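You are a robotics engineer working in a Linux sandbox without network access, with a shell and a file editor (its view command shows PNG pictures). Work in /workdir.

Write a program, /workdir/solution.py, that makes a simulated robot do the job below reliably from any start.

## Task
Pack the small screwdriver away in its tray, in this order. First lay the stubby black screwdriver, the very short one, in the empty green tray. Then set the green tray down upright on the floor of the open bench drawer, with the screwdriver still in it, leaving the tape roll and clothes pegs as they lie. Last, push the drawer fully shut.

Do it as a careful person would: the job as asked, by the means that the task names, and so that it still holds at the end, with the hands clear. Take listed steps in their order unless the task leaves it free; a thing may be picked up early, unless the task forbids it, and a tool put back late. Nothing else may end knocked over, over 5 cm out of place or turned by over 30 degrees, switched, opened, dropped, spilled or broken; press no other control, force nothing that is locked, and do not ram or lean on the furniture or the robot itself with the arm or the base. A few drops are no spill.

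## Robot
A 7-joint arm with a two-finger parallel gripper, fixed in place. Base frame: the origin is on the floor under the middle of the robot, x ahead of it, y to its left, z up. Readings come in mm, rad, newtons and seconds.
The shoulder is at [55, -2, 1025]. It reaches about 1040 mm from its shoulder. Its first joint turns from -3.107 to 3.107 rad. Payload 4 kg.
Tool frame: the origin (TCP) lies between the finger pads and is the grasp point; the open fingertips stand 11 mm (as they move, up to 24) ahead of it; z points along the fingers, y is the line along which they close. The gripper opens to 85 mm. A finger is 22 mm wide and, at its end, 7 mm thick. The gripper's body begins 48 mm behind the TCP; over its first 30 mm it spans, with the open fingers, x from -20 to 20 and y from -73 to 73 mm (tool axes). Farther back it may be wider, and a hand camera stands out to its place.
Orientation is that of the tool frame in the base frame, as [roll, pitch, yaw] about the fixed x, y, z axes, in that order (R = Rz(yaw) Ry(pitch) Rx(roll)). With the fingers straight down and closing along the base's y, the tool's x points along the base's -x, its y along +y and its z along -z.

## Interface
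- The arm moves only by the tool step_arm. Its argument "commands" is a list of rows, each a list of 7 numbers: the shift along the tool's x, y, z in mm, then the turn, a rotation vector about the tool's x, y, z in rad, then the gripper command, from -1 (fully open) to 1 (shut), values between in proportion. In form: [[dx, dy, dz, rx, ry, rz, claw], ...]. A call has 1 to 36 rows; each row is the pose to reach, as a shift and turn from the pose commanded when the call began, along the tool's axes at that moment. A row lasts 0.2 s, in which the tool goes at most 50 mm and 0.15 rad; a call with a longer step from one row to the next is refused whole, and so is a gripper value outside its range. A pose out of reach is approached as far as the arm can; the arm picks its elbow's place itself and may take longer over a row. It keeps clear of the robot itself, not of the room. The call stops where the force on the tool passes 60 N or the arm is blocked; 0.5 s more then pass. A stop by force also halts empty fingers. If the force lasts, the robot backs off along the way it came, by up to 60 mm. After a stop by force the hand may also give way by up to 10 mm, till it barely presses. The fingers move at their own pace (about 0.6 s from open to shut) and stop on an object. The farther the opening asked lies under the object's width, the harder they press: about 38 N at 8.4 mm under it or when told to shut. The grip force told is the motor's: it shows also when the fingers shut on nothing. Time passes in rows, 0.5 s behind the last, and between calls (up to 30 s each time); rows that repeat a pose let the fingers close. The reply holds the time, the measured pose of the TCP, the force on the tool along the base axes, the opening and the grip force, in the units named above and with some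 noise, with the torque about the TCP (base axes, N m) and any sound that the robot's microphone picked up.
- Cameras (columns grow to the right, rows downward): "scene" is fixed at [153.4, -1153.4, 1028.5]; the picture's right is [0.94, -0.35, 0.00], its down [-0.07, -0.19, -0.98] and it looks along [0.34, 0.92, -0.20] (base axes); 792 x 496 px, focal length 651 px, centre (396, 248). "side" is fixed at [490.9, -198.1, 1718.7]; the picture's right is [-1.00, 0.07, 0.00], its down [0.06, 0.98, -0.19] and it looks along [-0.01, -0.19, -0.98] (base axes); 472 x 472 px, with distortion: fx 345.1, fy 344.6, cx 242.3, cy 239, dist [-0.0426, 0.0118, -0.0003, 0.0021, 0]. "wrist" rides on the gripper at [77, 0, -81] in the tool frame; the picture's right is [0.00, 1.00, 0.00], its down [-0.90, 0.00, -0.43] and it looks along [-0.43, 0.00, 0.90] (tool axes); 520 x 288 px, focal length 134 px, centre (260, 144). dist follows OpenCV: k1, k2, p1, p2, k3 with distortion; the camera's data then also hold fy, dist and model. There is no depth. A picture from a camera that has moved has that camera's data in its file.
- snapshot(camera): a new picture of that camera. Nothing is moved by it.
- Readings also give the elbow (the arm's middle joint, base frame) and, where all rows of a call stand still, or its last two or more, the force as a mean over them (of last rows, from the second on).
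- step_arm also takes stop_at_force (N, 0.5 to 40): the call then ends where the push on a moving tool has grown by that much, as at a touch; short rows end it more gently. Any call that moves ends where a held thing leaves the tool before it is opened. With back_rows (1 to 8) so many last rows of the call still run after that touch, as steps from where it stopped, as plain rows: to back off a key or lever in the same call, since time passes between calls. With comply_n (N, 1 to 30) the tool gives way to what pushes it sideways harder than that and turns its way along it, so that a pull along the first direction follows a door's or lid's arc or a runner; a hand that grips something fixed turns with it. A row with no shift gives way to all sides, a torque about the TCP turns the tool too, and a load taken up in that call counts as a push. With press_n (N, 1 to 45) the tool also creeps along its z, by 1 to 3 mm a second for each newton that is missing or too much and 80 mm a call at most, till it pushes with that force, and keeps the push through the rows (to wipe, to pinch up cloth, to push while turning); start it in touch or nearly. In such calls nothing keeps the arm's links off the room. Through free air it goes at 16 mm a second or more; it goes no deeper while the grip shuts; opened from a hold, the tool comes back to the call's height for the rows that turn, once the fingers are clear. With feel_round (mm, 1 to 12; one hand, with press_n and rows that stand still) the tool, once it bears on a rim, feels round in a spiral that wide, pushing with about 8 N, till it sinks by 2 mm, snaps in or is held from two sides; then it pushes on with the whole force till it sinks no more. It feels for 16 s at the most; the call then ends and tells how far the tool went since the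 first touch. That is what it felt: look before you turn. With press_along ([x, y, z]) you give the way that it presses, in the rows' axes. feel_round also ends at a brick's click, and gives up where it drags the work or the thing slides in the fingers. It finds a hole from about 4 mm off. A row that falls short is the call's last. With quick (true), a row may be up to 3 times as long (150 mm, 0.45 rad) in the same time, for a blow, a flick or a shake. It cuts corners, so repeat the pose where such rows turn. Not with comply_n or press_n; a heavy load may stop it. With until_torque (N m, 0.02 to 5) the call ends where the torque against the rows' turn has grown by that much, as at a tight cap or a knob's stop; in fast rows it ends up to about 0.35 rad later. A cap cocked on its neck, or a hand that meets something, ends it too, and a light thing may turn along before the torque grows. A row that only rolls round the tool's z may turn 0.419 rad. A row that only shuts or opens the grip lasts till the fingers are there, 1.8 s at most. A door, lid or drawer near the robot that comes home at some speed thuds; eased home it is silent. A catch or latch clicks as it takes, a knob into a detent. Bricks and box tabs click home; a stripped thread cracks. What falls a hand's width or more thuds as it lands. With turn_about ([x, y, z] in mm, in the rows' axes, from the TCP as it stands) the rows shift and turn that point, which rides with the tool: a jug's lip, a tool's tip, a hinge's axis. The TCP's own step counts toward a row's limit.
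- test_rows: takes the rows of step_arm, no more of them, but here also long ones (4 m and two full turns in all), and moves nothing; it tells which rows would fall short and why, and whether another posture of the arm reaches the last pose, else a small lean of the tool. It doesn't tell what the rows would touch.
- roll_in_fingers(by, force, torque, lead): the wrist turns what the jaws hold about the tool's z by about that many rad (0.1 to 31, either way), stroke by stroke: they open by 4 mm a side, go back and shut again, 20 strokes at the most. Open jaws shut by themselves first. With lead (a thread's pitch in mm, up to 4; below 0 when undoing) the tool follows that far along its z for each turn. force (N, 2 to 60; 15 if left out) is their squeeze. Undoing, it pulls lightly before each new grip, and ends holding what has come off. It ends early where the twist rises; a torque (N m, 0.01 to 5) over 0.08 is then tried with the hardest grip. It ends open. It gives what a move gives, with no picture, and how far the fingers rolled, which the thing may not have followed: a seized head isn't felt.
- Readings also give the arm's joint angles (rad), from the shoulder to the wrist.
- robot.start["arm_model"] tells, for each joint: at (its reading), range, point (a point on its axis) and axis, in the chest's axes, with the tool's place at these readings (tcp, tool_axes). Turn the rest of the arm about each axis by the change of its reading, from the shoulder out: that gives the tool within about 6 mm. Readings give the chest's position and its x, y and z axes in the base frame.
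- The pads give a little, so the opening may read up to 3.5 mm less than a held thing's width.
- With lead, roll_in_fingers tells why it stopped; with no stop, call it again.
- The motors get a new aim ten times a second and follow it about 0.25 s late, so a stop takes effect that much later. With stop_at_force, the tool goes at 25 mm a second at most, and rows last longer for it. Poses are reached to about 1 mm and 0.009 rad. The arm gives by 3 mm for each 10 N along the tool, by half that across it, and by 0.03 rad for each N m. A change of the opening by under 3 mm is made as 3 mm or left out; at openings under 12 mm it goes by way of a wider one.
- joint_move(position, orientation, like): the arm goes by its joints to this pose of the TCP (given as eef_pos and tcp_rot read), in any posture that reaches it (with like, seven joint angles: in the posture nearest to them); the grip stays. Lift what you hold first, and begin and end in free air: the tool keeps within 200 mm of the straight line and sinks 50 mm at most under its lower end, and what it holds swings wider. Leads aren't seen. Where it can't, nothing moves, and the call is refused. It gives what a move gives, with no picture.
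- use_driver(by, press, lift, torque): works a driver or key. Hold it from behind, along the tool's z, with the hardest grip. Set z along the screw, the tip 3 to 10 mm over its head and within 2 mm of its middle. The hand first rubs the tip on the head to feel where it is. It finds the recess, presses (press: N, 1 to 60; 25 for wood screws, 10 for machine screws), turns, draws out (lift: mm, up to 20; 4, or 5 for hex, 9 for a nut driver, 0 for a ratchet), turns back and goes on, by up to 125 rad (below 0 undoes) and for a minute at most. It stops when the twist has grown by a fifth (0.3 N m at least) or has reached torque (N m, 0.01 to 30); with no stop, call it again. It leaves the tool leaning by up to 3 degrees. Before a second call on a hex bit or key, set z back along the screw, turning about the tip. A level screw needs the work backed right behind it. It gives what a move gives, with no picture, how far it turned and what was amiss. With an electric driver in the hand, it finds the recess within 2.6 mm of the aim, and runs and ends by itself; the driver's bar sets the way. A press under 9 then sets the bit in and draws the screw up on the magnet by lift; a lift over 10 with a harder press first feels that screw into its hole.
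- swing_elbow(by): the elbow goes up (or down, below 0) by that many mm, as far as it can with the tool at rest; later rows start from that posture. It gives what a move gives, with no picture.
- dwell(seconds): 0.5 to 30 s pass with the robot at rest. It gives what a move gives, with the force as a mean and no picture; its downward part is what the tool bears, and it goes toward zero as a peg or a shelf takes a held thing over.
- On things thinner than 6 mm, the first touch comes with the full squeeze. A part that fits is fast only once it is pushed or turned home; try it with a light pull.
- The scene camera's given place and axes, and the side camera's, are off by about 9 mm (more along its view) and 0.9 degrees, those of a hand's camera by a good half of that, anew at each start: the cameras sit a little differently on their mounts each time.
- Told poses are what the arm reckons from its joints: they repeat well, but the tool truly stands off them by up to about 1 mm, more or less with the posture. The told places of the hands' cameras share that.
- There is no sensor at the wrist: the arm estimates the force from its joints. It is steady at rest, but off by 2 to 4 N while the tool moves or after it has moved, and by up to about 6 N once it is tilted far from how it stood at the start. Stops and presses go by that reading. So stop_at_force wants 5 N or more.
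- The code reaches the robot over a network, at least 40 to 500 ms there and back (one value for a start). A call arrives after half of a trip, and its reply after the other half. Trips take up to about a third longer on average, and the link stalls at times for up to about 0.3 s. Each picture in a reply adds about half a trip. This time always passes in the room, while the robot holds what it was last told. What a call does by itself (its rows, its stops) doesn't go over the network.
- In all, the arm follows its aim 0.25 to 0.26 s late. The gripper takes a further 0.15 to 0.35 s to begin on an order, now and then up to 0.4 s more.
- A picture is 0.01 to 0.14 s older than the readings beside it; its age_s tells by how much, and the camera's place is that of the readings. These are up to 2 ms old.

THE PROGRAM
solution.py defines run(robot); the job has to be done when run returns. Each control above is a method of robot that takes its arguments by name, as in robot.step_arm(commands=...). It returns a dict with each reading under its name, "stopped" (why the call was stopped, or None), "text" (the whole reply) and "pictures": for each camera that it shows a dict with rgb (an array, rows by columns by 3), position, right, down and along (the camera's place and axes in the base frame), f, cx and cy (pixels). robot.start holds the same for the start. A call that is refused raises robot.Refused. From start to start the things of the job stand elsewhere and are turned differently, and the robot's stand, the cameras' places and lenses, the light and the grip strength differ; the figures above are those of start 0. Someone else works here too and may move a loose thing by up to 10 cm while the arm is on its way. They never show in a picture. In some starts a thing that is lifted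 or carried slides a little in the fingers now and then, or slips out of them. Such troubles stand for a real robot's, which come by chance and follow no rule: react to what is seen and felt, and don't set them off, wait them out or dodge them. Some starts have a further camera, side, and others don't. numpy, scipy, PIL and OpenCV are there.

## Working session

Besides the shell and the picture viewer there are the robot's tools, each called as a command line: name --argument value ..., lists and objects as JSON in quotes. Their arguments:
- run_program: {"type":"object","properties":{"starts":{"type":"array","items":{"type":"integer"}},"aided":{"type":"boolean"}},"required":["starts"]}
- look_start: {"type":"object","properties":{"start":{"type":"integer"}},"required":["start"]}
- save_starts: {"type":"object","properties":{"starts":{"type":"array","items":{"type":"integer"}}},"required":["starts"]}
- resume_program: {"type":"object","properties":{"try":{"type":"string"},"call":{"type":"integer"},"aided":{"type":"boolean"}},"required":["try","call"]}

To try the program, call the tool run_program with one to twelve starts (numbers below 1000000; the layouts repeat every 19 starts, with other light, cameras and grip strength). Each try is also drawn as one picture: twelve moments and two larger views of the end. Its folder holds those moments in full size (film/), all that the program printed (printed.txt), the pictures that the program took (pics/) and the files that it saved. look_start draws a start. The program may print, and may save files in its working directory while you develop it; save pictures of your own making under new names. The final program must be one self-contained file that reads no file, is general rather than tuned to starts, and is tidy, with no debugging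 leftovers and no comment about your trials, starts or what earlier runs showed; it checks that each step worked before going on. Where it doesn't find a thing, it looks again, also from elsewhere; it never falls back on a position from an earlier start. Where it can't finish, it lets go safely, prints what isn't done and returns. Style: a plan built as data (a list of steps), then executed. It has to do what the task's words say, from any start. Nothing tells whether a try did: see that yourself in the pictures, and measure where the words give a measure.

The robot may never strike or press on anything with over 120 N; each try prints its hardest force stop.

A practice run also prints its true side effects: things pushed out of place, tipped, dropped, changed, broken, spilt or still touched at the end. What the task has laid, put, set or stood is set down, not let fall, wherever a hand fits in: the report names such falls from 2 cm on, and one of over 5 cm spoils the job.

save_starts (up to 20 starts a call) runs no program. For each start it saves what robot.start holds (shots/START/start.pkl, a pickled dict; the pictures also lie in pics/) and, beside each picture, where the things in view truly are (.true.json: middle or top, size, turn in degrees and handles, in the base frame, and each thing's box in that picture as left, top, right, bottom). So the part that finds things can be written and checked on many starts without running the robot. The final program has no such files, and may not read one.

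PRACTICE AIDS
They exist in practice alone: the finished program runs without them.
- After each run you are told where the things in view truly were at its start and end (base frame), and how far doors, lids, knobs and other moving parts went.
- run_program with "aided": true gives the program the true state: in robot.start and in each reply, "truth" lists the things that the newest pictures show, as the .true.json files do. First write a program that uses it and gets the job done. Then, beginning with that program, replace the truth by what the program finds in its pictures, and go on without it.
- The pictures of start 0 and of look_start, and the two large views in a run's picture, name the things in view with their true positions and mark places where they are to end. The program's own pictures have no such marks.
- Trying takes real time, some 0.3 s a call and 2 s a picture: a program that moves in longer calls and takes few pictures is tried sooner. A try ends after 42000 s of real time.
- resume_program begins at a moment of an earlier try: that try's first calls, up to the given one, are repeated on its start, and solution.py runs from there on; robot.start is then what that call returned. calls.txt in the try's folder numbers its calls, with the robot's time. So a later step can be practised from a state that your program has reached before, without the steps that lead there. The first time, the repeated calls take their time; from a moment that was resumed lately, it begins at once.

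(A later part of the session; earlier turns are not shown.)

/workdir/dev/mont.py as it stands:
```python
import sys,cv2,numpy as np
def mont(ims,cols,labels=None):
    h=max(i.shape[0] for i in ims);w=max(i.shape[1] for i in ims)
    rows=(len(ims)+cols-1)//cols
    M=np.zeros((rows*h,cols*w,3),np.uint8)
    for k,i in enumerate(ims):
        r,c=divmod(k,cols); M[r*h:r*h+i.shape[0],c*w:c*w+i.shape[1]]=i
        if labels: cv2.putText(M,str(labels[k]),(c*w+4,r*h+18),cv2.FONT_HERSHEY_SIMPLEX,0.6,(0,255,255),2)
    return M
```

```bash
cd /workdir && cat src/25_find.py src/27_things.py
```

```text
# ---------------------------------------------------------------- finding the drawer

USUAL_EDGE = 236.0


def patch(xs, ys, z):
    return np.array([(x, y, z) for x, y in product(xs, ys)], float)


def spot_drawer(view):
    """A rough place of the drawer, as a wooden box that juts out of the wooden bench; or None."""
    across = np.linspace(-250, 250, 7)
    patches = [(patch((15, 50), across, 700), 1.0), (patch((120, 200), across, 700), 0.5),
               (patch((290, 380), np.linspace(-330, 330, 7), BENCH_Z), 1.0), (patch((-45, -100), across, 640), -1.0),
               (patch((20, 70, 120), (340, 400), 640), -0.7), (patch((20, 70, 120), (-340, -400), 640), -0.7)]
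    points = np.vstack([part for part, _ in patches])
    weights = np.concatenate([np.full(len(part), weight / len(part)) for part, weight in patches])
    layer = np.nan_to_num(2 * view.wood - 1)

    def score(rows):
        poses = frame(rows[:, 0], rows[:, 1], 0, rows[:, 2])
        return np.nan_to_num(view.sample(layer, view.project(apply(poses, points)))) @ weights / np.abs(weights).sum()

    rows = np.column_stack(grid(np.arange(-900, 901, 45), np.arange(-900, 901, 45), np.radians(np.arange(0, 360, 15))))
    rows = rows[(np.hypot(rows[:, 0], rows[:, 1]) < 900) & (rows[:, 0] * np.cos(rows[:, 2]) + rows[:, 1] * np.sin(rows[:, 2]) > 0)]
    best, value = max((climb(score, row, (30, 30, 0.12), rounds=8) for row in rows[np.argsort(-score(rows))[:8]]), key=lambda found: found[1])
    return Drawer(frame(*best[:2], 0, best[2]), USUAL_EDGE), value


def drawer_outline(drawer, view):
    """The edges with which the drawer's face and sides stand out against the ground."""
    face = [(FACE_THICK, -FACE_HALF), (0, -FACE_HALF), (0, FACE_HALF), (FACE_THICK, FACE_HALF)]
    depth = max(drawer.edge - 70, FACE_THICK + 30)
    lines = [[(x, y, FACE_TOP_Z) for x, y in face],
             [(FACE_THICK + 20, WALL_OUTER, WALL_TOP_Z), (depth, WALL_OUTER, WALL_TOP_Z)],
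             [(depth, -WALL_OUTER, WALL_TOP_Z), (FACE_THICK + 20, -WALL_OUTER, WALL_TOP_Z)]]
    return np.vstack([strokes(line, 8) for line in lines])


def fit_drawer(view, guess):
    """The drawer's frame from a picture taken above it, and how clearly its edges show."""
    pose = guess.pose
    outline = drawer_outline(guess, view)
    for reach, spread in ((9.0, 20.0), (4.0, 8.0), (1.5, 3.0)):
        layer = cv2.GaussianBlur(view.wood, (0, 0), 0.7)
        row, value = climb(lambda rows: view.contrast(layer, pose @ frame(rows[:, 0], rows[:, 1], 0, rows[:, 2]), outline, reach),
                           np.zeros(3), (spread, spread, spread / 280))
        pose = pose @ frame(*row[:2], 0, row[2])
    return pose, value


def fit_bench_edge(view, pose):
    """Where the bench top begins in the drawer's frame, from a picture taken above the top; and how clearly that shows."""
    outline = np.vstack([strokes([(0, first, BENCH_Z), (0, last, BENCH_Z)], 8) for first, last in ((-360, -300), (300, 560))])
    edges = np.arange(-40, 400, 1.0)
    values = view.contrast(cv2.GaussianBlur(view.wood, (0, 0), 0.7), pose @ frame(x=edges), outline, 1.5)
    return edges[values.argmax()], values.max()


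# ---------------------------------------------------------------- finding the tray and the screwdriver

Cue = namedtuple("Cue", "hull layer step weight")
Cue.__doc__ = "A convex part that stands out in a layer of the picture by about this step."

Kind = namedtuple("Kind", "name cues size rest")
Kind.__doc__ = "A thing to look for: its cues, its rough radius, and the height of its origin over its support."

Field = namedtuple("Field", "corner size")
Field.__doc__ = "A level rectangle that things may lie on: the pose of its corner and its lengths."

Sighting = namedtuple("Sighting", "pose match seen")
Sighting.__doc__ = "A pose, how well the visible outline fits the picture (0 to 1), and which share of it is visible."


def turned(profile):
    """Points on a solid of revolution about x, from its profile of (x, radius)."""
    return np.array([(x, radius * np.cos(turn), radius * np.sin(turn)) for (x, radius), turn in product(profile, np.arange(12) * np.pi / 6)])


HANDLE_SHAPE = turned([(-HANDLE_HALF, 12), (3 - HANDLE_HALF, 15), (HANDLE_HALF - 3, 15), (HANDLE_HALF, 12)])
SHAFT_SHAPE = turned([(HANDLE_HALF + 8, 3), (TIP_X - 3, 3)])
TRAY = Kind("green tray", [Cue(TRAY_HULL, "green", 0.6, 1.0)], 45.0, 0.0)
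DRIVER = Kind("screwdriver", [Cue(HANDLE_SHAPE, "grey", 0.5, 0.4), Cue(HANDLE_SHAPE, "dark", 0.4, 0.35),
                              Cue(SHAFT_SHAPE, "grey", 0.4, 0.13), Cue(SHAFT_SHAPE, "thin", 0.25, 0.12)], 18.0, HANDLE_FLAT)
PACKED = Kind("screwdriver", [Cue(HANDLE_SHAPE, "dark", 0.4, 0.6), Cue(HANDLE_SHAPE, "ungreen", 0.3, 0.2),
                              Cue(SHAFT_SHAPE, "ungreen", 0.2, 0.1), Cue(SHAFT_SHAPE, "thin", 0.15, 0.1)], 18.0, HANDLE_FLAT)


def level_shift(rows):
    """Slides and turns on a level support."""
    return frame(rows[..., 0], rows[..., 1], 0, rows[..., 2] / 50)


def scorer(view, kind, pose, reach):
    """Rates poses near this one by how the thing's outlines lie on the edges in the picture."""
    outlines = [view.silhouette(pose, cue.hull) for cue in kind.cues]
    return lambda poses: sum(cue.weight / cue.step * view.contrast(getattr(view, cue.layer), poses, outline, reach)
                             for cue, outline in zip(kind.cues, outlines))


def judge(view, kind, pose):
    match = seen = 0.0
    for cue in kind.cues:
        drop, length = view.steps(getattr(view, cue.layer), pose, view.silhouette(pose, cue.hull), max(3.2 / view.pixel_size(pose), 1.8))
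        visible = ~np.isnan(drop)
        match += cue.weight * np.sum(np.clip(drop[visible] / cue.step, -1, 1) * length[visible]) / (length[visible].sum() + 1)
        seen += cue.weight * length[visible].sum() / length.sum()
    return Sighting(pose, match, seen)


def fit_thing(view, kind, pose, spread, shift=level_shift):
    """Shifts a pose till it fits the picture best."""
    for reach, scale in ((max(spread / view.pixel_size(pose) / 2, 1.6), spread), (1.3, spread / 4)):
        score = scorer(view, kind, pose, reach)
        pose = pose @ shift(climb(lambda rows: score(pose @ shift(rows)), np.zeros(3), [scale] * 3, rounds=9, count=60)[0])
    return judge(view, kind, pose)


def blobs(view, kind, field, count):
    """Places in the field where the thing's layer stands out in a patch of about its size."""
    cell, origin = kind.size / 5, field.corner @ frame(z=HANDLE_FLAT)
    plan = view.plan(getattr(view, kind.cues[0].layer), origin, field.size, cell)
    known = (~np.isnan(plan)).astype(np.float32)
    near, far = (cv2.GaussianBlur(np.nan_to_num(plan), (0, 0), sigma) / (cv2.GaussianBlur(known, (0, 0), sigma) + 1e-6) for sigma in (3, 9))
    excess = (near - far) * known
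    peaks = np.argwhere((excess > 0.1) & (excess >= cv2.dilate(excess, np.ones((9, 9)))))
    peaks = peaks[np.argsort(-excess[tuple(peaks.T)])[:count]]
    return [field.corner @ frame(*cell * peak, kind.rest) for peak in peaks]


def search(view, kind, places):
    """Sightings of the thing lying, turned any way, near one of the places."""
    sightings = []
    slides = level_shift(np.column_stack(grid(*[np.linspace(-0.9, 0.9, 10) * kind.size] * 2, [0])))
    for place in places:
        reach = max(0.25 * kind.size / view.pixel_size(place), 1.6)
        trials = []
        for pose in place @ frame(yaw=np.radians(np.arange(0, 180, 12))):
            values = scorer(view, kind._replace(cues=kind.cues[:2]), pose, reach)(pose @ slides)
            trials.append((values.max(), pose @ slides[values.argmax()]))
        for _, pose in sorted(trials, key=lambda trial: -trial[0])[:2]:
            sightings += [fit_thing(view, kind, pose @ frame(yaw=turn), kind.size / 4) for turn in (0, np.pi)]
    return sightings


def merit(sighting):
    return sighting.match * sighting.seen ** 0.5


def lies_in(driver, tray):
    """Whether all of the screwdriver is within the tray's walls."""
    ends = apply(np.linalg.inv(tray) @ driver, [(-HANDLE_HALF, -10, 0), (-HANDLE_HALF, 10, 0), (TIP_X, 0, 0)])
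    return bool((np.abs(ends[:, :2]) < TRAY_HALF + 1).all())


def search_tray(view, tray):
    """The best sighting of the screwdriver in the tray."""
    places = tray @ frame(*grid((-28, 0, 28), (-12, 12)), TRAY_WALL + HANDLE_FLAT)
    return max(search(view, PACKED, places), key=lambda sighting: merit(sighting) + 0.15 * lies_in(sighting.pose, tray))


def fit_held(view, kind, grip):
    """Finds a held thing anew: between the pads it can slide and swing in their plane."""
    inverse = np.linalg.inv(grip)
    return fit_thing(view, kind, view.hand @ inverse, 5.0,
                     lambda rows: grip @ frame(rows[..., 0], 0, rows[..., 1], pitch=rows[..., 2] / 70) @ inverse)


def find_obstacles(view, field, height, known):
    """Blocks round all in the field that is neither bare wood nor a known solid; large patches go piece by piece."""
    cell, origin = 4.0, field.corner @ frame(z=height / 2)
    layer = np.where(view.shadow(known, 5), np.nan, view.foreign).astype(np.float32)
    marked = cv2.morphologyEx((view.plan(layer, origin, field.size, cell) > 0.5).astype(np.uint8), cv2.MORPH_OPEN, np.ones((2, 2)))
    marked[::45], marked[:, ::45] = 0, 0
    blocks = []
    for contour in cv2.findContours(marked, cv2.RETR_EXTERNAL, cv2.CHAIN_APPROX_SIMPLE)[0]:
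        (column, row), (wide, long), angle = cv2.minAreaRect(contour)
        if (wide + 1) * (long + 1) * cell ** 2 > 250:
            pose = field.corner @ frame(cell * row, cell * column, 0, -np.radians(angle))
            blocks.append(Block(pose, cell * (np.array([long, wide]) + 1) / 2, pose[2, 3] + height))
    return blocks
```

```bash
cd /workdir && cat src/30_arm.py src/40_plan.py
```

```text
# ---------------------------------------------------------------- the arm

class Arm:
    """Moves the hand along smooth paths and knows what it can reach."""

    ROW_TIME, ROWS_PER_CALL = 0.2, 36
    EASY_REACH, FULL_REACH, NEAREST = 650.0, 724.0, 290.0
    WRIST_TURN = 2.6

    def __init__(self, robot):
        self.robot = robot
        self.state = robot.start
        self.opening = FULL_OPENING
        model = robot.start["arm_model"]
        joints = np.array(model["point"])
        self.shoulder = np.array(robot.start["chest position"]) + [*joints[0, :2], joints[1, 2]]
        self.hand_length = np.linalg.norm(joints[5] - model["tcp"])

    @property
    def pose(self):
        roll, pitch, yaw = self.state["tcp_rot"]
        return frame(*self.state["eef_pos"], yaw, pitch, roll)

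    @property
    def width(self):
        return self.state["width"]

    def wrist(self, poses):
        """The wrist's centre, counted from the shoulder."""
        return poses[..., :3, 3] - self.hand_length * poses[..., :3, 2] - self.shoulder

    def bearing(self, points):
        return np.arctan2(points[..., 1] - self.shoulder[1], points[..., 0] - self.shoulder[0])

    def strain(self, poses):
        """A cost that grows towards the ends of the arm's range and is infinite beyond them."""
        wrist = self.wrist(poses)
        stretch = np.linalg.norm(wrist, axis=-1)
        twist = np.abs(wrap(heading_of(poses) - np.arctan2(wrist[..., 1], wrist[..., 0])))
        cost = (np.maximum(stretch - self.EASY_REACH, 0) / (self.FULL_REACH - self.EASY_REACH)) ** 3
        cost = 2 * cost + shortfall(self.WRIST_TURN - twist, 0.8)
        return np.where((stretch < self.FULL_REACH) & (stretch > self.NEAREST) & (twist < self.WRIST_TURN), cost, np.inf)

    def between(self, start, goal, shares):
        """Poses on the straight way from start to goal, the hand turning round the side its joints allow."""
        ends = []
        for pose in (start, goal):
            yaw, pitch, roll = Rotation.from_matrix(pose[:3, :3]).as_euler("ZYX")
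            wrist = self.wrist(pose)
            bearing = np.arctan2(wrist[1], wrist[0])
            ends.append([*pose[:3, 3], bearing + wrap(yaw - bearing), pitch, np.pi + wrap(roll - np.pi)])
        first, last = np.array(ends)
        if np.linalg.norm(last[:3] - first[:3]) < 200 and abs(wrap(last[3] - first[3])) < 0.2:
            last[3] = first[3] + wrap(last[3] - first[3])
        return frame(*(first + np.outer(shares, last - first)).T)

    def rows(self, poses):
        local = np.linalg.inv(self.pose) @ poses
        turns = Rotation.from_matrix(local[:, :3, :3]).as_rotvec()
        claw = np.full(len(poses), 1 - 2 * self.opening / FULL_OPENING)
        return np.c_[local[:, :3, 3], turns, claw].tolist()

    def send(self, poses, **options):
        self.state = self.robot.step_arm(commands=self.rows(poses), **options)
        return self.state["stopped"]

    def path(self, goal, speed, spin, eased):
        start = self.pose
        sample = self.between(start, goal, np.linspace(0, 1, 13))
        turn = Rotation.from_matrix(np.swapaxes(sample[:-1, :3, :3], 1, 2) @ sample[1:, :3, :3]).magnitude().max() * 12
        seconds = max(np.linalg.norm(goal[:3, 3] - start[:3, 3]) / speed, turn / spin)
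        count = max(int(np.ceil(seconds * (1.5 if eased else 1) / self.ROW_TIME)), 1)
        shares = np.arange(1, count + 1) / count
        return self.between(start, goal, shares ** 2 * (3 - 2 * shares) if eased else shares)

    def run(self, path, **options):
        """Follows the path, call by call; returns why it stopped early, or None."""
        begin = 0
        while begin < len(path):
            piece = path[begin:begin + self.ROWS_PER_CALL]
            turns = Rotation.from_matrix(self.pose[:3, :3].T @ piece[:, :3, :3]).magnitude()
            if turns.max() > 2.0:
                piece = piece[:np.argmax(turns > 2.0)]
            stopped = self.send(piece, **options)
            if stopped:
                return stopped
            begin += len(piece)
        return None

    def move(self, goal, speed=200.0, spin=0.6):
        """A move through free air."""
        stopped = self.run(self.path(goal, speed, spin, eased=True))
        if stopped:
            raise Setback(f"a move ended early ({stopped})")

    def feel(self, goal, speed=25.0, force=8.0):
        """A slow move that ends at a touch; returns why it ended early, or None."""
        return self.run(self.path(goal, speed, 0.3, eased=False), stop_at_force=force)

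    def grip(self, opening):
        self.opening = float(opening)
        self.send(np.stack([self.pose] * 3))


# ---------------------------------------------------------------- choosing grips and places

DRIVER_OPENING, DRIVER_RELEASE = 58.0, 44.0
RIM_OPENING = 22.0
TIP_GAP = 3.0
PUSH_RUN_UP = 25.0
STAND = Block(np.eye(4), (190, 190), 900)


def driver_grips():
    """Ways to take the handle from above, in the screwdriver's frame, with their costs."""
    side, pitch, roll = grid((0, np.pi), np.radians(np.arange(-20, 56, 5)), np.radians((0, -6, 6, -12, 12, -17, 17, -22, 22)))
    axes = frame(roll=roll) @ hand_frame(heading=side, pitch=pitch)
    corners = np.vstack([fingertip_corners(DRIVER_OPENING), fingertip_corners(2 * HANDLE_FLAT)])
    lowest = apply(axes, corners)[..., 2].min(-1)
    depth = (HANDLE_FLAT - TIP_GAP + lowest) / -axes[:, 2, 2]
    cost = (np.abs(pitch - 0.15) / 0.7) ** 2 + (pitch < 0) * 0.2 + (roll / 0.17) ** 2 + (side > 0) * 0.3
    return axes @ frame(z=depth), cost


def driver_berths(tray):
    """Ways for the screwdriver to lie in the tray, with their costs."""
    side, skew, roll = grid((0, np.pi), np.radians((0, -8, 8, -16, 16, -24, 24, -32, 32)), np.radians((0, -8, 8, -16, 16, -24, 24)))
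    middle = (TIP_X - HANDLE_HALF) / 2
    berths = tray @ frame(z=TRAY_WALL + HANDLE_FLAT, yaw=side + skew, roll=roll) @ frame(x=-middle + 2 * np.abs(skew) / 0.14)
    cost = (skew / 0.35) ** 2 + (roll / 0.35) ** 2
    return berths, cost + 4 * shortfall(clearance(berths, DRIVER_BALLS, tray_walls(tray)), 12)


def plan_lay(arm, grip, tray, clutter):
    """The best pose of the hand for laying down a screwdriver held with this grip, and its cost."""
    berths, cost = driver_berths(tray)
    poses = berths @ grip
    lowest = apply(poses, fingertip_corners(DRIVER_RELEASE))[..., 2].min(-1)
    lift = np.maximum(tray[2, 3] + TRAY_WALL + 1.0 - lowest, 0)
    poses = raised(poses, lift)
    cost = cost + (lift / 3) ** 2 + arm.strain(poses) + arm.strain(raised(poses, 40))
    usable = np.flatnonzero(np.isfinite(cost))
    if not len(usable):
        return None, np.inf
    poses, cost, balls = poses[usable], cost[usable], hand_balls(DRIVER_RELEASE)
    gap = clearance(poses, balls, tray_walls(tray))
    cost = np.where(gap > 1.5, cost, np.inf) + 4 * shortfall(gap, 9) + shortfall(clearance(poses, balls, clutter), 20)
    return poses[cost.argmin()], cost.min()


def best_pair(poses, cost, follow_up, tries=40):
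    """The first-stage pose whose own cost plus that of its best follow-up is least."""
    best, least = None, np.inf
    for index in np.argsort(cost)[:tries]:
        if cost[index] >= least:
            break
        total = cost[index] + follow_up(poses[index])
        if total < least:
            best, least = poses[index], total
    return best, least


def plan_driver_pick(arm, driver, tray, obstacles, clutter):
    """The pose of the hand for picking the screwdriver so that it can be laid in the tray."""
    grips, cost = driver_grips()
    poses = driver @ grips
    balls = hand_balls(DRIVER_OPENING)
    support = Block(driver, (500, 500), driver[2, 3] - HANDLE_FLAT)
    gap = clearance(poses, balls, obstacles)
    room = clearance(poses, body_balls(DRIVER_OPENING), [support])
    cost = cost + arm.strain(poses) + arm.strain(raised(poses, 45)) + 3 * shortfall(gap, 10) + shortfall(room, 20)
    cost = np.where((gap > 0) & (room > 4), cost + shortfall(clearance(poses, balls, clutter), 20), np.inf)
    inverse = np.linalg.inv(driver)
    return best_pair(poses, cost, lambda pose: plan_lay(arm, inverse @ pose, tray, clutter)[1], tries=200)


def rim_grips():
    """Ways to pinch a wall of the tray, in the tray's frame, with their costs."""
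    wall, along, side, pitch = grid(np.arange(4), (0, -0.2, 0.2, -0.4, 0.4, -0.6, 0.6), (0, np.pi), np.radians(np.arange(-20, 51, 5)))
    short = wall % 2
    walls = frame(yaw=wall * np.pi / 2) @ frame(x=along * (TRAY_HALF[short] - 8), y=TRAY_HALF[1 - short] - TRAY_WALL / 2)
    axes = hand_frame(heading=side, pitch=pitch) @ frame(z=10 - tip_reach(0))
    lowest = apply(axes, fingertip_corners(10))[..., 2].min(-1)
    cost = (np.abs(pitch - 0.15) / 0.7) ** 2 + (pitch < 0) * 0.2 + (along / 0.6) ** 2 + 0.5 * short
    return walls @ raised(axes, TRAY_WALL + TIP_GAP - lowest), cost


def tray_spots(drawer, contents):
    """Free places for the tray on the drawer's floor, with their costs."""
    x, y, yaw = grid(np.arange(WALL_FRONT + 55, drawer.edge - 54, 10), np.arange(-210, 211, 14), np.radians(np.arange(0, 360, 15)))
    spots = drawer.pose @ frame(x, y, DRAWER_FLOOR_Z, yaw)
    gap = clearance(spots, TRAY_BALLS, [drawer.bench(), *drawer.walls(), *contents])
    for block in contents:
        inside = np.abs(apply(np.linalg.inv(spots), block.pose[None, :3, 3])[:, 0, :2]) < TRAY_HALF
        gap[inside.all(-1)] = 0
    cost = 5 * shortfall(gap, 40) + 0.2 * np.sin(2 * yaw) ** 2
    return spots[gap > 8], cost[gap > 8]


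def plan_stow(arm, grip, drawer, contents, spots):
    """The best pose of the hand for setting down a tray held with this grip, and its cost."""
    poses = spots[0] @ grip
    cost = spots[1] + arm.strain(poses) + arm.strain(raised(poses, BENCH_Z - DRAWER_FLOOR_Z + 30))
    usable = np.flatnonzero(np.isfinite(cost))
    if not len(usable):
        return None, np.inf
    poses, cost = poses[usable], cost[usable]
    gap = clearance(poses, hand_balls(RIM_OPENING), [drawer.bench(), *drawer.walls(), *contents])
    cost = np.where(gap > 6, cost, np.inf) + 5 * shortfall(gap, 30)
    return poses[cost.argmin()], cost.min()


def plan_tray_pick(arm, tray, load, obstacles, clutter, follow_up):
    """The pose of the hand for pinching the tray's wall, clear of what lies in it."""
    grips, cost = rim_grips()
    poses = tray @ grips
    balls = hand_balls(RIM_OPENING)
    support = Block(tray, (500, 500), tray[2, 3])
    gap = clearance(poses, balls, [*load, *obstacles])
    room = clearance(poses, body_balls(RIM_OPENING), [support, *tray_walls(tray)])
    cost = cost + arm.strain(poses) + arm.strain(raised(poses, 40)) + 4 * shortfall(gap, 7) + shortfall(room, 15)
    cost = np.where((gap > -2) & (room > 3), cost + shortfall(clearance(poses, balls, clutter), 20), np.inf)
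    inverse = np.linalg.inv(tray)
    return best_pair(poses, cost, lambda pose: follow_up(inverse @ pose))


def plan_push(arm, drawer):
    """The pose in which the shut fingertips meet the drawer's face beside its handle."""
    y, heading, pitch = grid((-190, -150, -110, 110, 150, 190), np.radians((0, -15, 15, -30, 30)), np.radians((30, 35, 40, 45, 50)))
    axes = hand_frame(heading=heading, pitch=pitch)
    corners = apply(axes, fingertip_corners(0))
    lead = corners[np.arange(len(y)), corners[..., 0].argmax(-1)]
    local = frame(-lead[:, 0], y - lead[:, 1], PULL_Z - lead[:, 2]) @ axes
    travel = drawer.edge + BENCH_OVERHANG
    before, above, home = (drawer.pose @ frame(x, 0, z) @ local for x, z in ((-PUSH_RUN_UP, 0), (-PUSH_RUN_UP, 150), (travel, 0)))
    gap = np.minimum(clearance(home, body_balls(0), [drawer.bench()]), clearance(before, hand_balls(0), [STAND]))
    fold = np.linalg.norm(arm.wrist(above), axis=-1)
    cost = (arm.strain(before) + arm.strain(above) + arm.strain(home) + 3 * shortfall(gap, 15) + 3 * shortfall(fold - arm.NEAREST, 120)
            + (y / 250) ** 2 + (heading / 0.6) ** 2 + ((pitch - 0.7) / 0.3) ** 2)
    cost = np.where(gap > 3, cost, np.inf)
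    return (drawer.pose @ local[cost.argmin()], cost.min())
```

```bash
cd /workdir && cat dev/aided_job.py dev/lib.py dev/common.py
```

```text
import pickle
np.set_printoptions(precision=1, suppress=True, linewidth=170)
LOG = []

def view_pose(arm, target, height, heading=None, ahead=0.25):
    heading = arm.bearing(target) if heading is None else heading
    for back in np.arange(ahead * height, 500, 15):
        pose = frame(*target, heading) @ hand_frame(-back - 35, 0, height - 106, pitch=np.radians(25.4))
        if np.linalg.norm(arm.wrist(pose)) < 690:
            break
    return pose

def run(robot):
    try:
        job(robot)
    except Setback as e:
        print('SETBACK', e)
    finally:
        pickle.dump(LOG, open('log.pkl', 'wb'))
        print('.' * 1500)

def job(robot):
    arm = Arm(robot)
    T = {t['name']: t for t in robot.start['truth']}
    send0 = arm.send
    def send(poses, **o):
        r = send0(poses, **o)
        s = arm.state
        extra = [k + ': ' + str(v) for k, v in s.items() if k not in ('stopped','text','clock','eef_pos','tcp_rot','wrist_force','moment','width','grasp_force','joint angles','elbow','chest position','chest axes','truth','pictures') and 'allow' not in k]
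        print(f"   t{s['clock']} n{len(poses)} err", (arm.pose[:3, 3] - poses[-1][:3, 3]), 'F', s['wrist_force'], 'w', s['width'], s['grasp_force'], 'q', np.array(s['joint angles']), r or '', extra or '')
        return r
    arm.send = send
    def look(tag, cam='wrist'):
        r = robot.snapshot(camera=cam)
        for t in r['truth']: T[t['name']] = t
        LOG.append(dict(tag=tag, cam=cam, pic=r['pictures'][cam], truth=r['truth'], pose=arm.pose, width=arm.width))
        print(tag, [(t['name'], t['centre'], t.get('yaw'), t.get('tilt'), t.get('now')) for t in r['truth'] if t['name'] in ('stubby screwdriver', 'green parts tray', 'right bench drawer')])
    def tray_():
        t = T['green parts tray']; return frame(*t['centre'][:2], 750 if t['centre'][2] > 700 else 600, np.radians(t['yaw']))
    def drv_():
        t = T['stubby screwdriver']; d = np.array(t['centre']) - t['handles'][0]
        return frame(*t['handles'][0][:2], t['handles'][0][2] - 0.5, np.arctan2(d[1], d[0]))
    yaw = np.radians(T['the right bench drawer']['yaw'] + 90)
    dr = Drawer(frame(*T['right bench drawer']['handles'][0][:2], 0, yaw) @ frame(x=40), 236.)
    contents = [Block(dr.pose @ frame(166, 171), (56, 56), 630), Block(dr.pose @ frame(166, 12), (70, 50), 630)]
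    clutter = [Block(dr.pose @ frame(800, -130), (250, 250), 835)]
    P = lambda *p: apply(dr.pose, [p])[0]
    arm.move(view_pose(arm, P(70, 0, 700), 380, yaw, 0)); look('drawer')
    arm.move(view_pose(arm, P(400, 60, 750), 340, yaw, 0.35)); look('bench')
    def one():
        arm.opening = DRIVER_OPENING
        arm.move(view_pose(arm, drv_()[:3, 3], 210)); look('driver far')
        for attempt in range(4):
            drv, tray = drv_(), tray_()
            pick, c = plan_driver_pick(arm, drv, tray, tray_walls(tray), clutter)
            arm.move(raised(pick, 45)); look('driver hover')
            if mismatch(drv, drv_(), HANDLE_HULL) > 4: continue
            arm.feel(pick); look('driver down')
            if mismatch(drv, drv_(), HANDLE_HULL) < 4: break
            arm.move(raised(pick, 45))
        arm.grip(0); look('driver gripped')
        grip = np.linalg.inv(drv) @ arm.pose
        arm.move(raised(pick, 42), 80); look('driver lifted')
        for attempt in range(3):
            tray = tray_()
            lay, c = plan_lay(arm, grip, tray, clutter)
            arm.move(raised(lay, 40), 150); look('driver over tray')
            if mismatch(tray, tray_(), TRAY_HULL) < 4: break
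        arm.feel(raised(lay, 6)); arm.feel(raised(lay, -1), 6); look('driver in tray')
        arm.grip(DRIVER_RELEASE)
        arm.move(raised(arm.pose, 45), 80)
        arm.move(view_pose(arm, tray[:3, 3], 210)); look('loaded tray')
    def two():
        spots = tray_spots(dr, contents)
        arm.opening = RIM_OPENING
        for attempt in range(4):
            drv, tray = drv_(), tray_()
            pick, c = plan_tray_pick(arm, tray, driver_blocks(drv), [], clutter, lambda g: plan_stow(arm, g, dr, contents, spots)[1])
            arm.move(raised(pick, 42)); look('tray hover')
            if mismatch(tray, tray_(), TRAY_HULL) > 4: continue
            arm.feel(pick); look('tray down')
            if mismatch(tray, tray_(), TRAY_HULL) < 4: break
            arm.move(raised(pick, 45))
        arm.grip(0); look('tray gripped')
        grip = np.linalg.inv(tray) @ arm.pose
        arm.move(raised(pick, 20), 50); look('tray lifted')
        stow, c = plan_stow(arm, grip, dr, contents, spots)
        arm.move(raised(stow, 170), 120, 0.4); look('tray over drawer'); look('tray over drawer', 'scene')
        arm.feel(raised(stow, 10), 25, 10); look('tray low')
        arm.feel(raised(stow, -3), 6, 6); look('tray set')
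        arm.grip(RIM_OPENING)
        arm.move(raised(stow, 190), 100)
        arm.move(view_pose(arm, P(150, -100, 600), 360, yaw, 0.1)); look('stowed')
    for f in (one, two):
        for k in range(3):
            try:
                f(); break
            except Setback as e:
                print('SETBACK', e); arm.grip(40); arm.move(raised(arm.pose, 60 if arm.pose[2, 3] > 750 else 200)); look('after slip'); look('after slip', 'scene')
                if T['green parts tray']['centre'][2] < 700 or T['stubby screwdriver']['centre'][2] < 700: return
    arm.opening = 0
    touch, c = plan_push(arm, dr); print('push', c, (np.linalg.inv(dr.pose) @ touch)[:3].ravel())
    push = lambda x: frame(*(x * dr.pose[:3, 0])) @ touch
    arm.move(raised(push(-25), 150)); arm.move(push(-25)); look('push start')
    print('touch', arm.feel(push(5), 20, 6))
    print('push', arm.run(arm.path(push(230), 80, 0.3, True))); look('push mid')
    print('home', arm.feel(push(262), 10, 15), (arm.pose - touch)[:3, 3] @ dr.pose[:3, :3]); look('push end')
    print(robot.dwell(seconds=0.5)['wrist_force'])
    arm.move(push(150)); arm.move(raised(push(150), 150))
    arm.move(view_pose(arm, P(160, 0, 700), 300, yaw, 0.2)); look('shut')
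from common import *
import time
exec(''.join(open(f).read() for f in sorted(glob.glob('/workdir/src/[1-4]*.py'))))
def hand0(s): return frame(*s['eef_pos'],*s['tcp_rot'][::-1])
def view0(i,err=np.zeros(3)):
    s=start(i); return View(s['pictures']['wrist'],hand0(s),s['width'],err,None)
def view(e,err=np.zeros(3),tint=None): return View(e['pic'],e['pose'],e['width'],err,tint)
@functools.lru_cache(None)
def mount(i): return find_mount_error([view0(i)]+[view(shots(i,t)[0]) for t in ('drawer','bench')])
def big(v,s=3,gamma=0.7): return cv2.resize((255*(v.rgb/255)**gamma).astype(np.uint8),None,fx=s,fy=s,interpolation=cv2.INTER_CUBIC)
def drawon(im,v,pose,outline,s=3,col=(255,0,0)):
    for a,b in (v.project(apply(pose,outline.reshape(-1,3))).reshape(-1,2,2)+0.5)*s-0.5:
        if abs(a).max()<1e4 and abs(b).max()<1e4: cv2.line(im,tuple(np.round(a*16).astype(int).tolist()),tuple(np.round(b*16).astype(int).tolist()),col,1,cv2.LINE_AA,4)
    return im
def true_drawer(i):
    o,B,yaw=bench(truth(i)); return Drawer(frame(*o,yaw)@frame(x=40),236.)
def true_tray(e):
    for t in e['truth']:
        if t['name']=='green parts tray': return frame(*t['centre'][:2],t['centre'][2]-12.5,np.radians(t['yaw']))
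def true_driver(e):
    for t in e['truth']:
        if t['name']=='stubby screwdriver':
            d=np.array(t['centre'])-t['handles'][0]; y=np.radians(t['yaw']+90); y+=np.pi*round(wrap(np.arctan2(d[1],d[0])-y)/np.pi); return frame(*t['handles'][0],y)
@functools.lru_cache(None)
def tint(i): return view(shots(i,'bench')[0]).tint
def cview(i,e): return view(e,mount(i),tint(i))
def perr(a,b):
    l=np.linalg.inv(b)@a; return np.array([*l[:3,3],np.degrees(heading_of(l))])
import pickle,json,numpy as np,cv2,sys,os
sys.path.insert(0,'/workdir/dev'); sys.path.insert(0,'/workdir')
from mont import mont
np.set_printoptions(precision=1,suppress=True,linewidth=170)
def start(i): return pickle.load(open(f'/workdir/shots/{i}/start.pkl','rb'))
def truth(i):
    seen={}
    for c in ('scene','wrist','side'):
        p=f'/workdir/shots/{i}/pics/000_{c}.true.json'
        if os.path.exists(p):
            for o in json.load(open(p))['things']: seen.setdefault(o['name'],o)
    return seen
def bench(t):
    """origin: handle of the open drawer, on the floor; u into the bench, v to the left"""
    d=t['right bench drawer']; yaw=np.radians(t['the right bench drawer']['yaw']+90)
    R=np.array([[np.cos(yaw),-np.sin(yaw),0],[np.sin(yaw),np.cos(yaw),0],[0,0,1]])
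    o=np.array(d['handles'][0],float); o[2]=0
    return o,R,yaw
def proj(c,P):
    d=np.asarray(P,float)-c['position']
    z=d@c['along']; x=d@c['right']/z; y=d@c['down']/z
    if 'dist' in c:
        k1,k2,p1,p2,k3=c['dist']; r=x*x+y*y; g=1+r*(k1+r*(k2+r*k3))
        x,y=x*g+2*p1*x*y+p2*(r+2*x*x), y*g+p1*(r+2*y*y)+2*p2*x*y
    return np.stack([c['cx']+c['f']*x,c['cy']+c.get('fy',c['f'])*y],-1)
def ray(c,px):
    px=np.asarray(px,float)
    x=(px[...,0]-c['cx'])/c['f']; y=(px[...,1]-c['cy'])/c.get('fy',c['f'])
    return x[...,None]*c['right']+y[...,None]*c['down']+c['along']
def onz(c,px,z):
    r=ray(c,px); return c['position']+r*((z-c['position'][2])/r[...,2])[...,None]
import glob,functools
LOGS={int(d.split('start')[-1]):d+'/log.pkl' for d in sorted(glob.glob('/workdir/runs/00[45]_start*'))}
@functools.lru_cache(None)
def log(i): return pickle.load(open(LOGS[i],'rb'))
def shots(i,tag,cam='wrist'): return [e for e in log(i) if e['tag']==tag and e['cam']==cam]
def save(ims,cols,labels=None,name='a'): cv2.imwrite(f'/workdir/dev/{name}.png',mont([np.ascontiguousarray(m[...,::-1]) if m.ndim==3 else np.dstack([m]*3) for m in ims],cols,labels))
```

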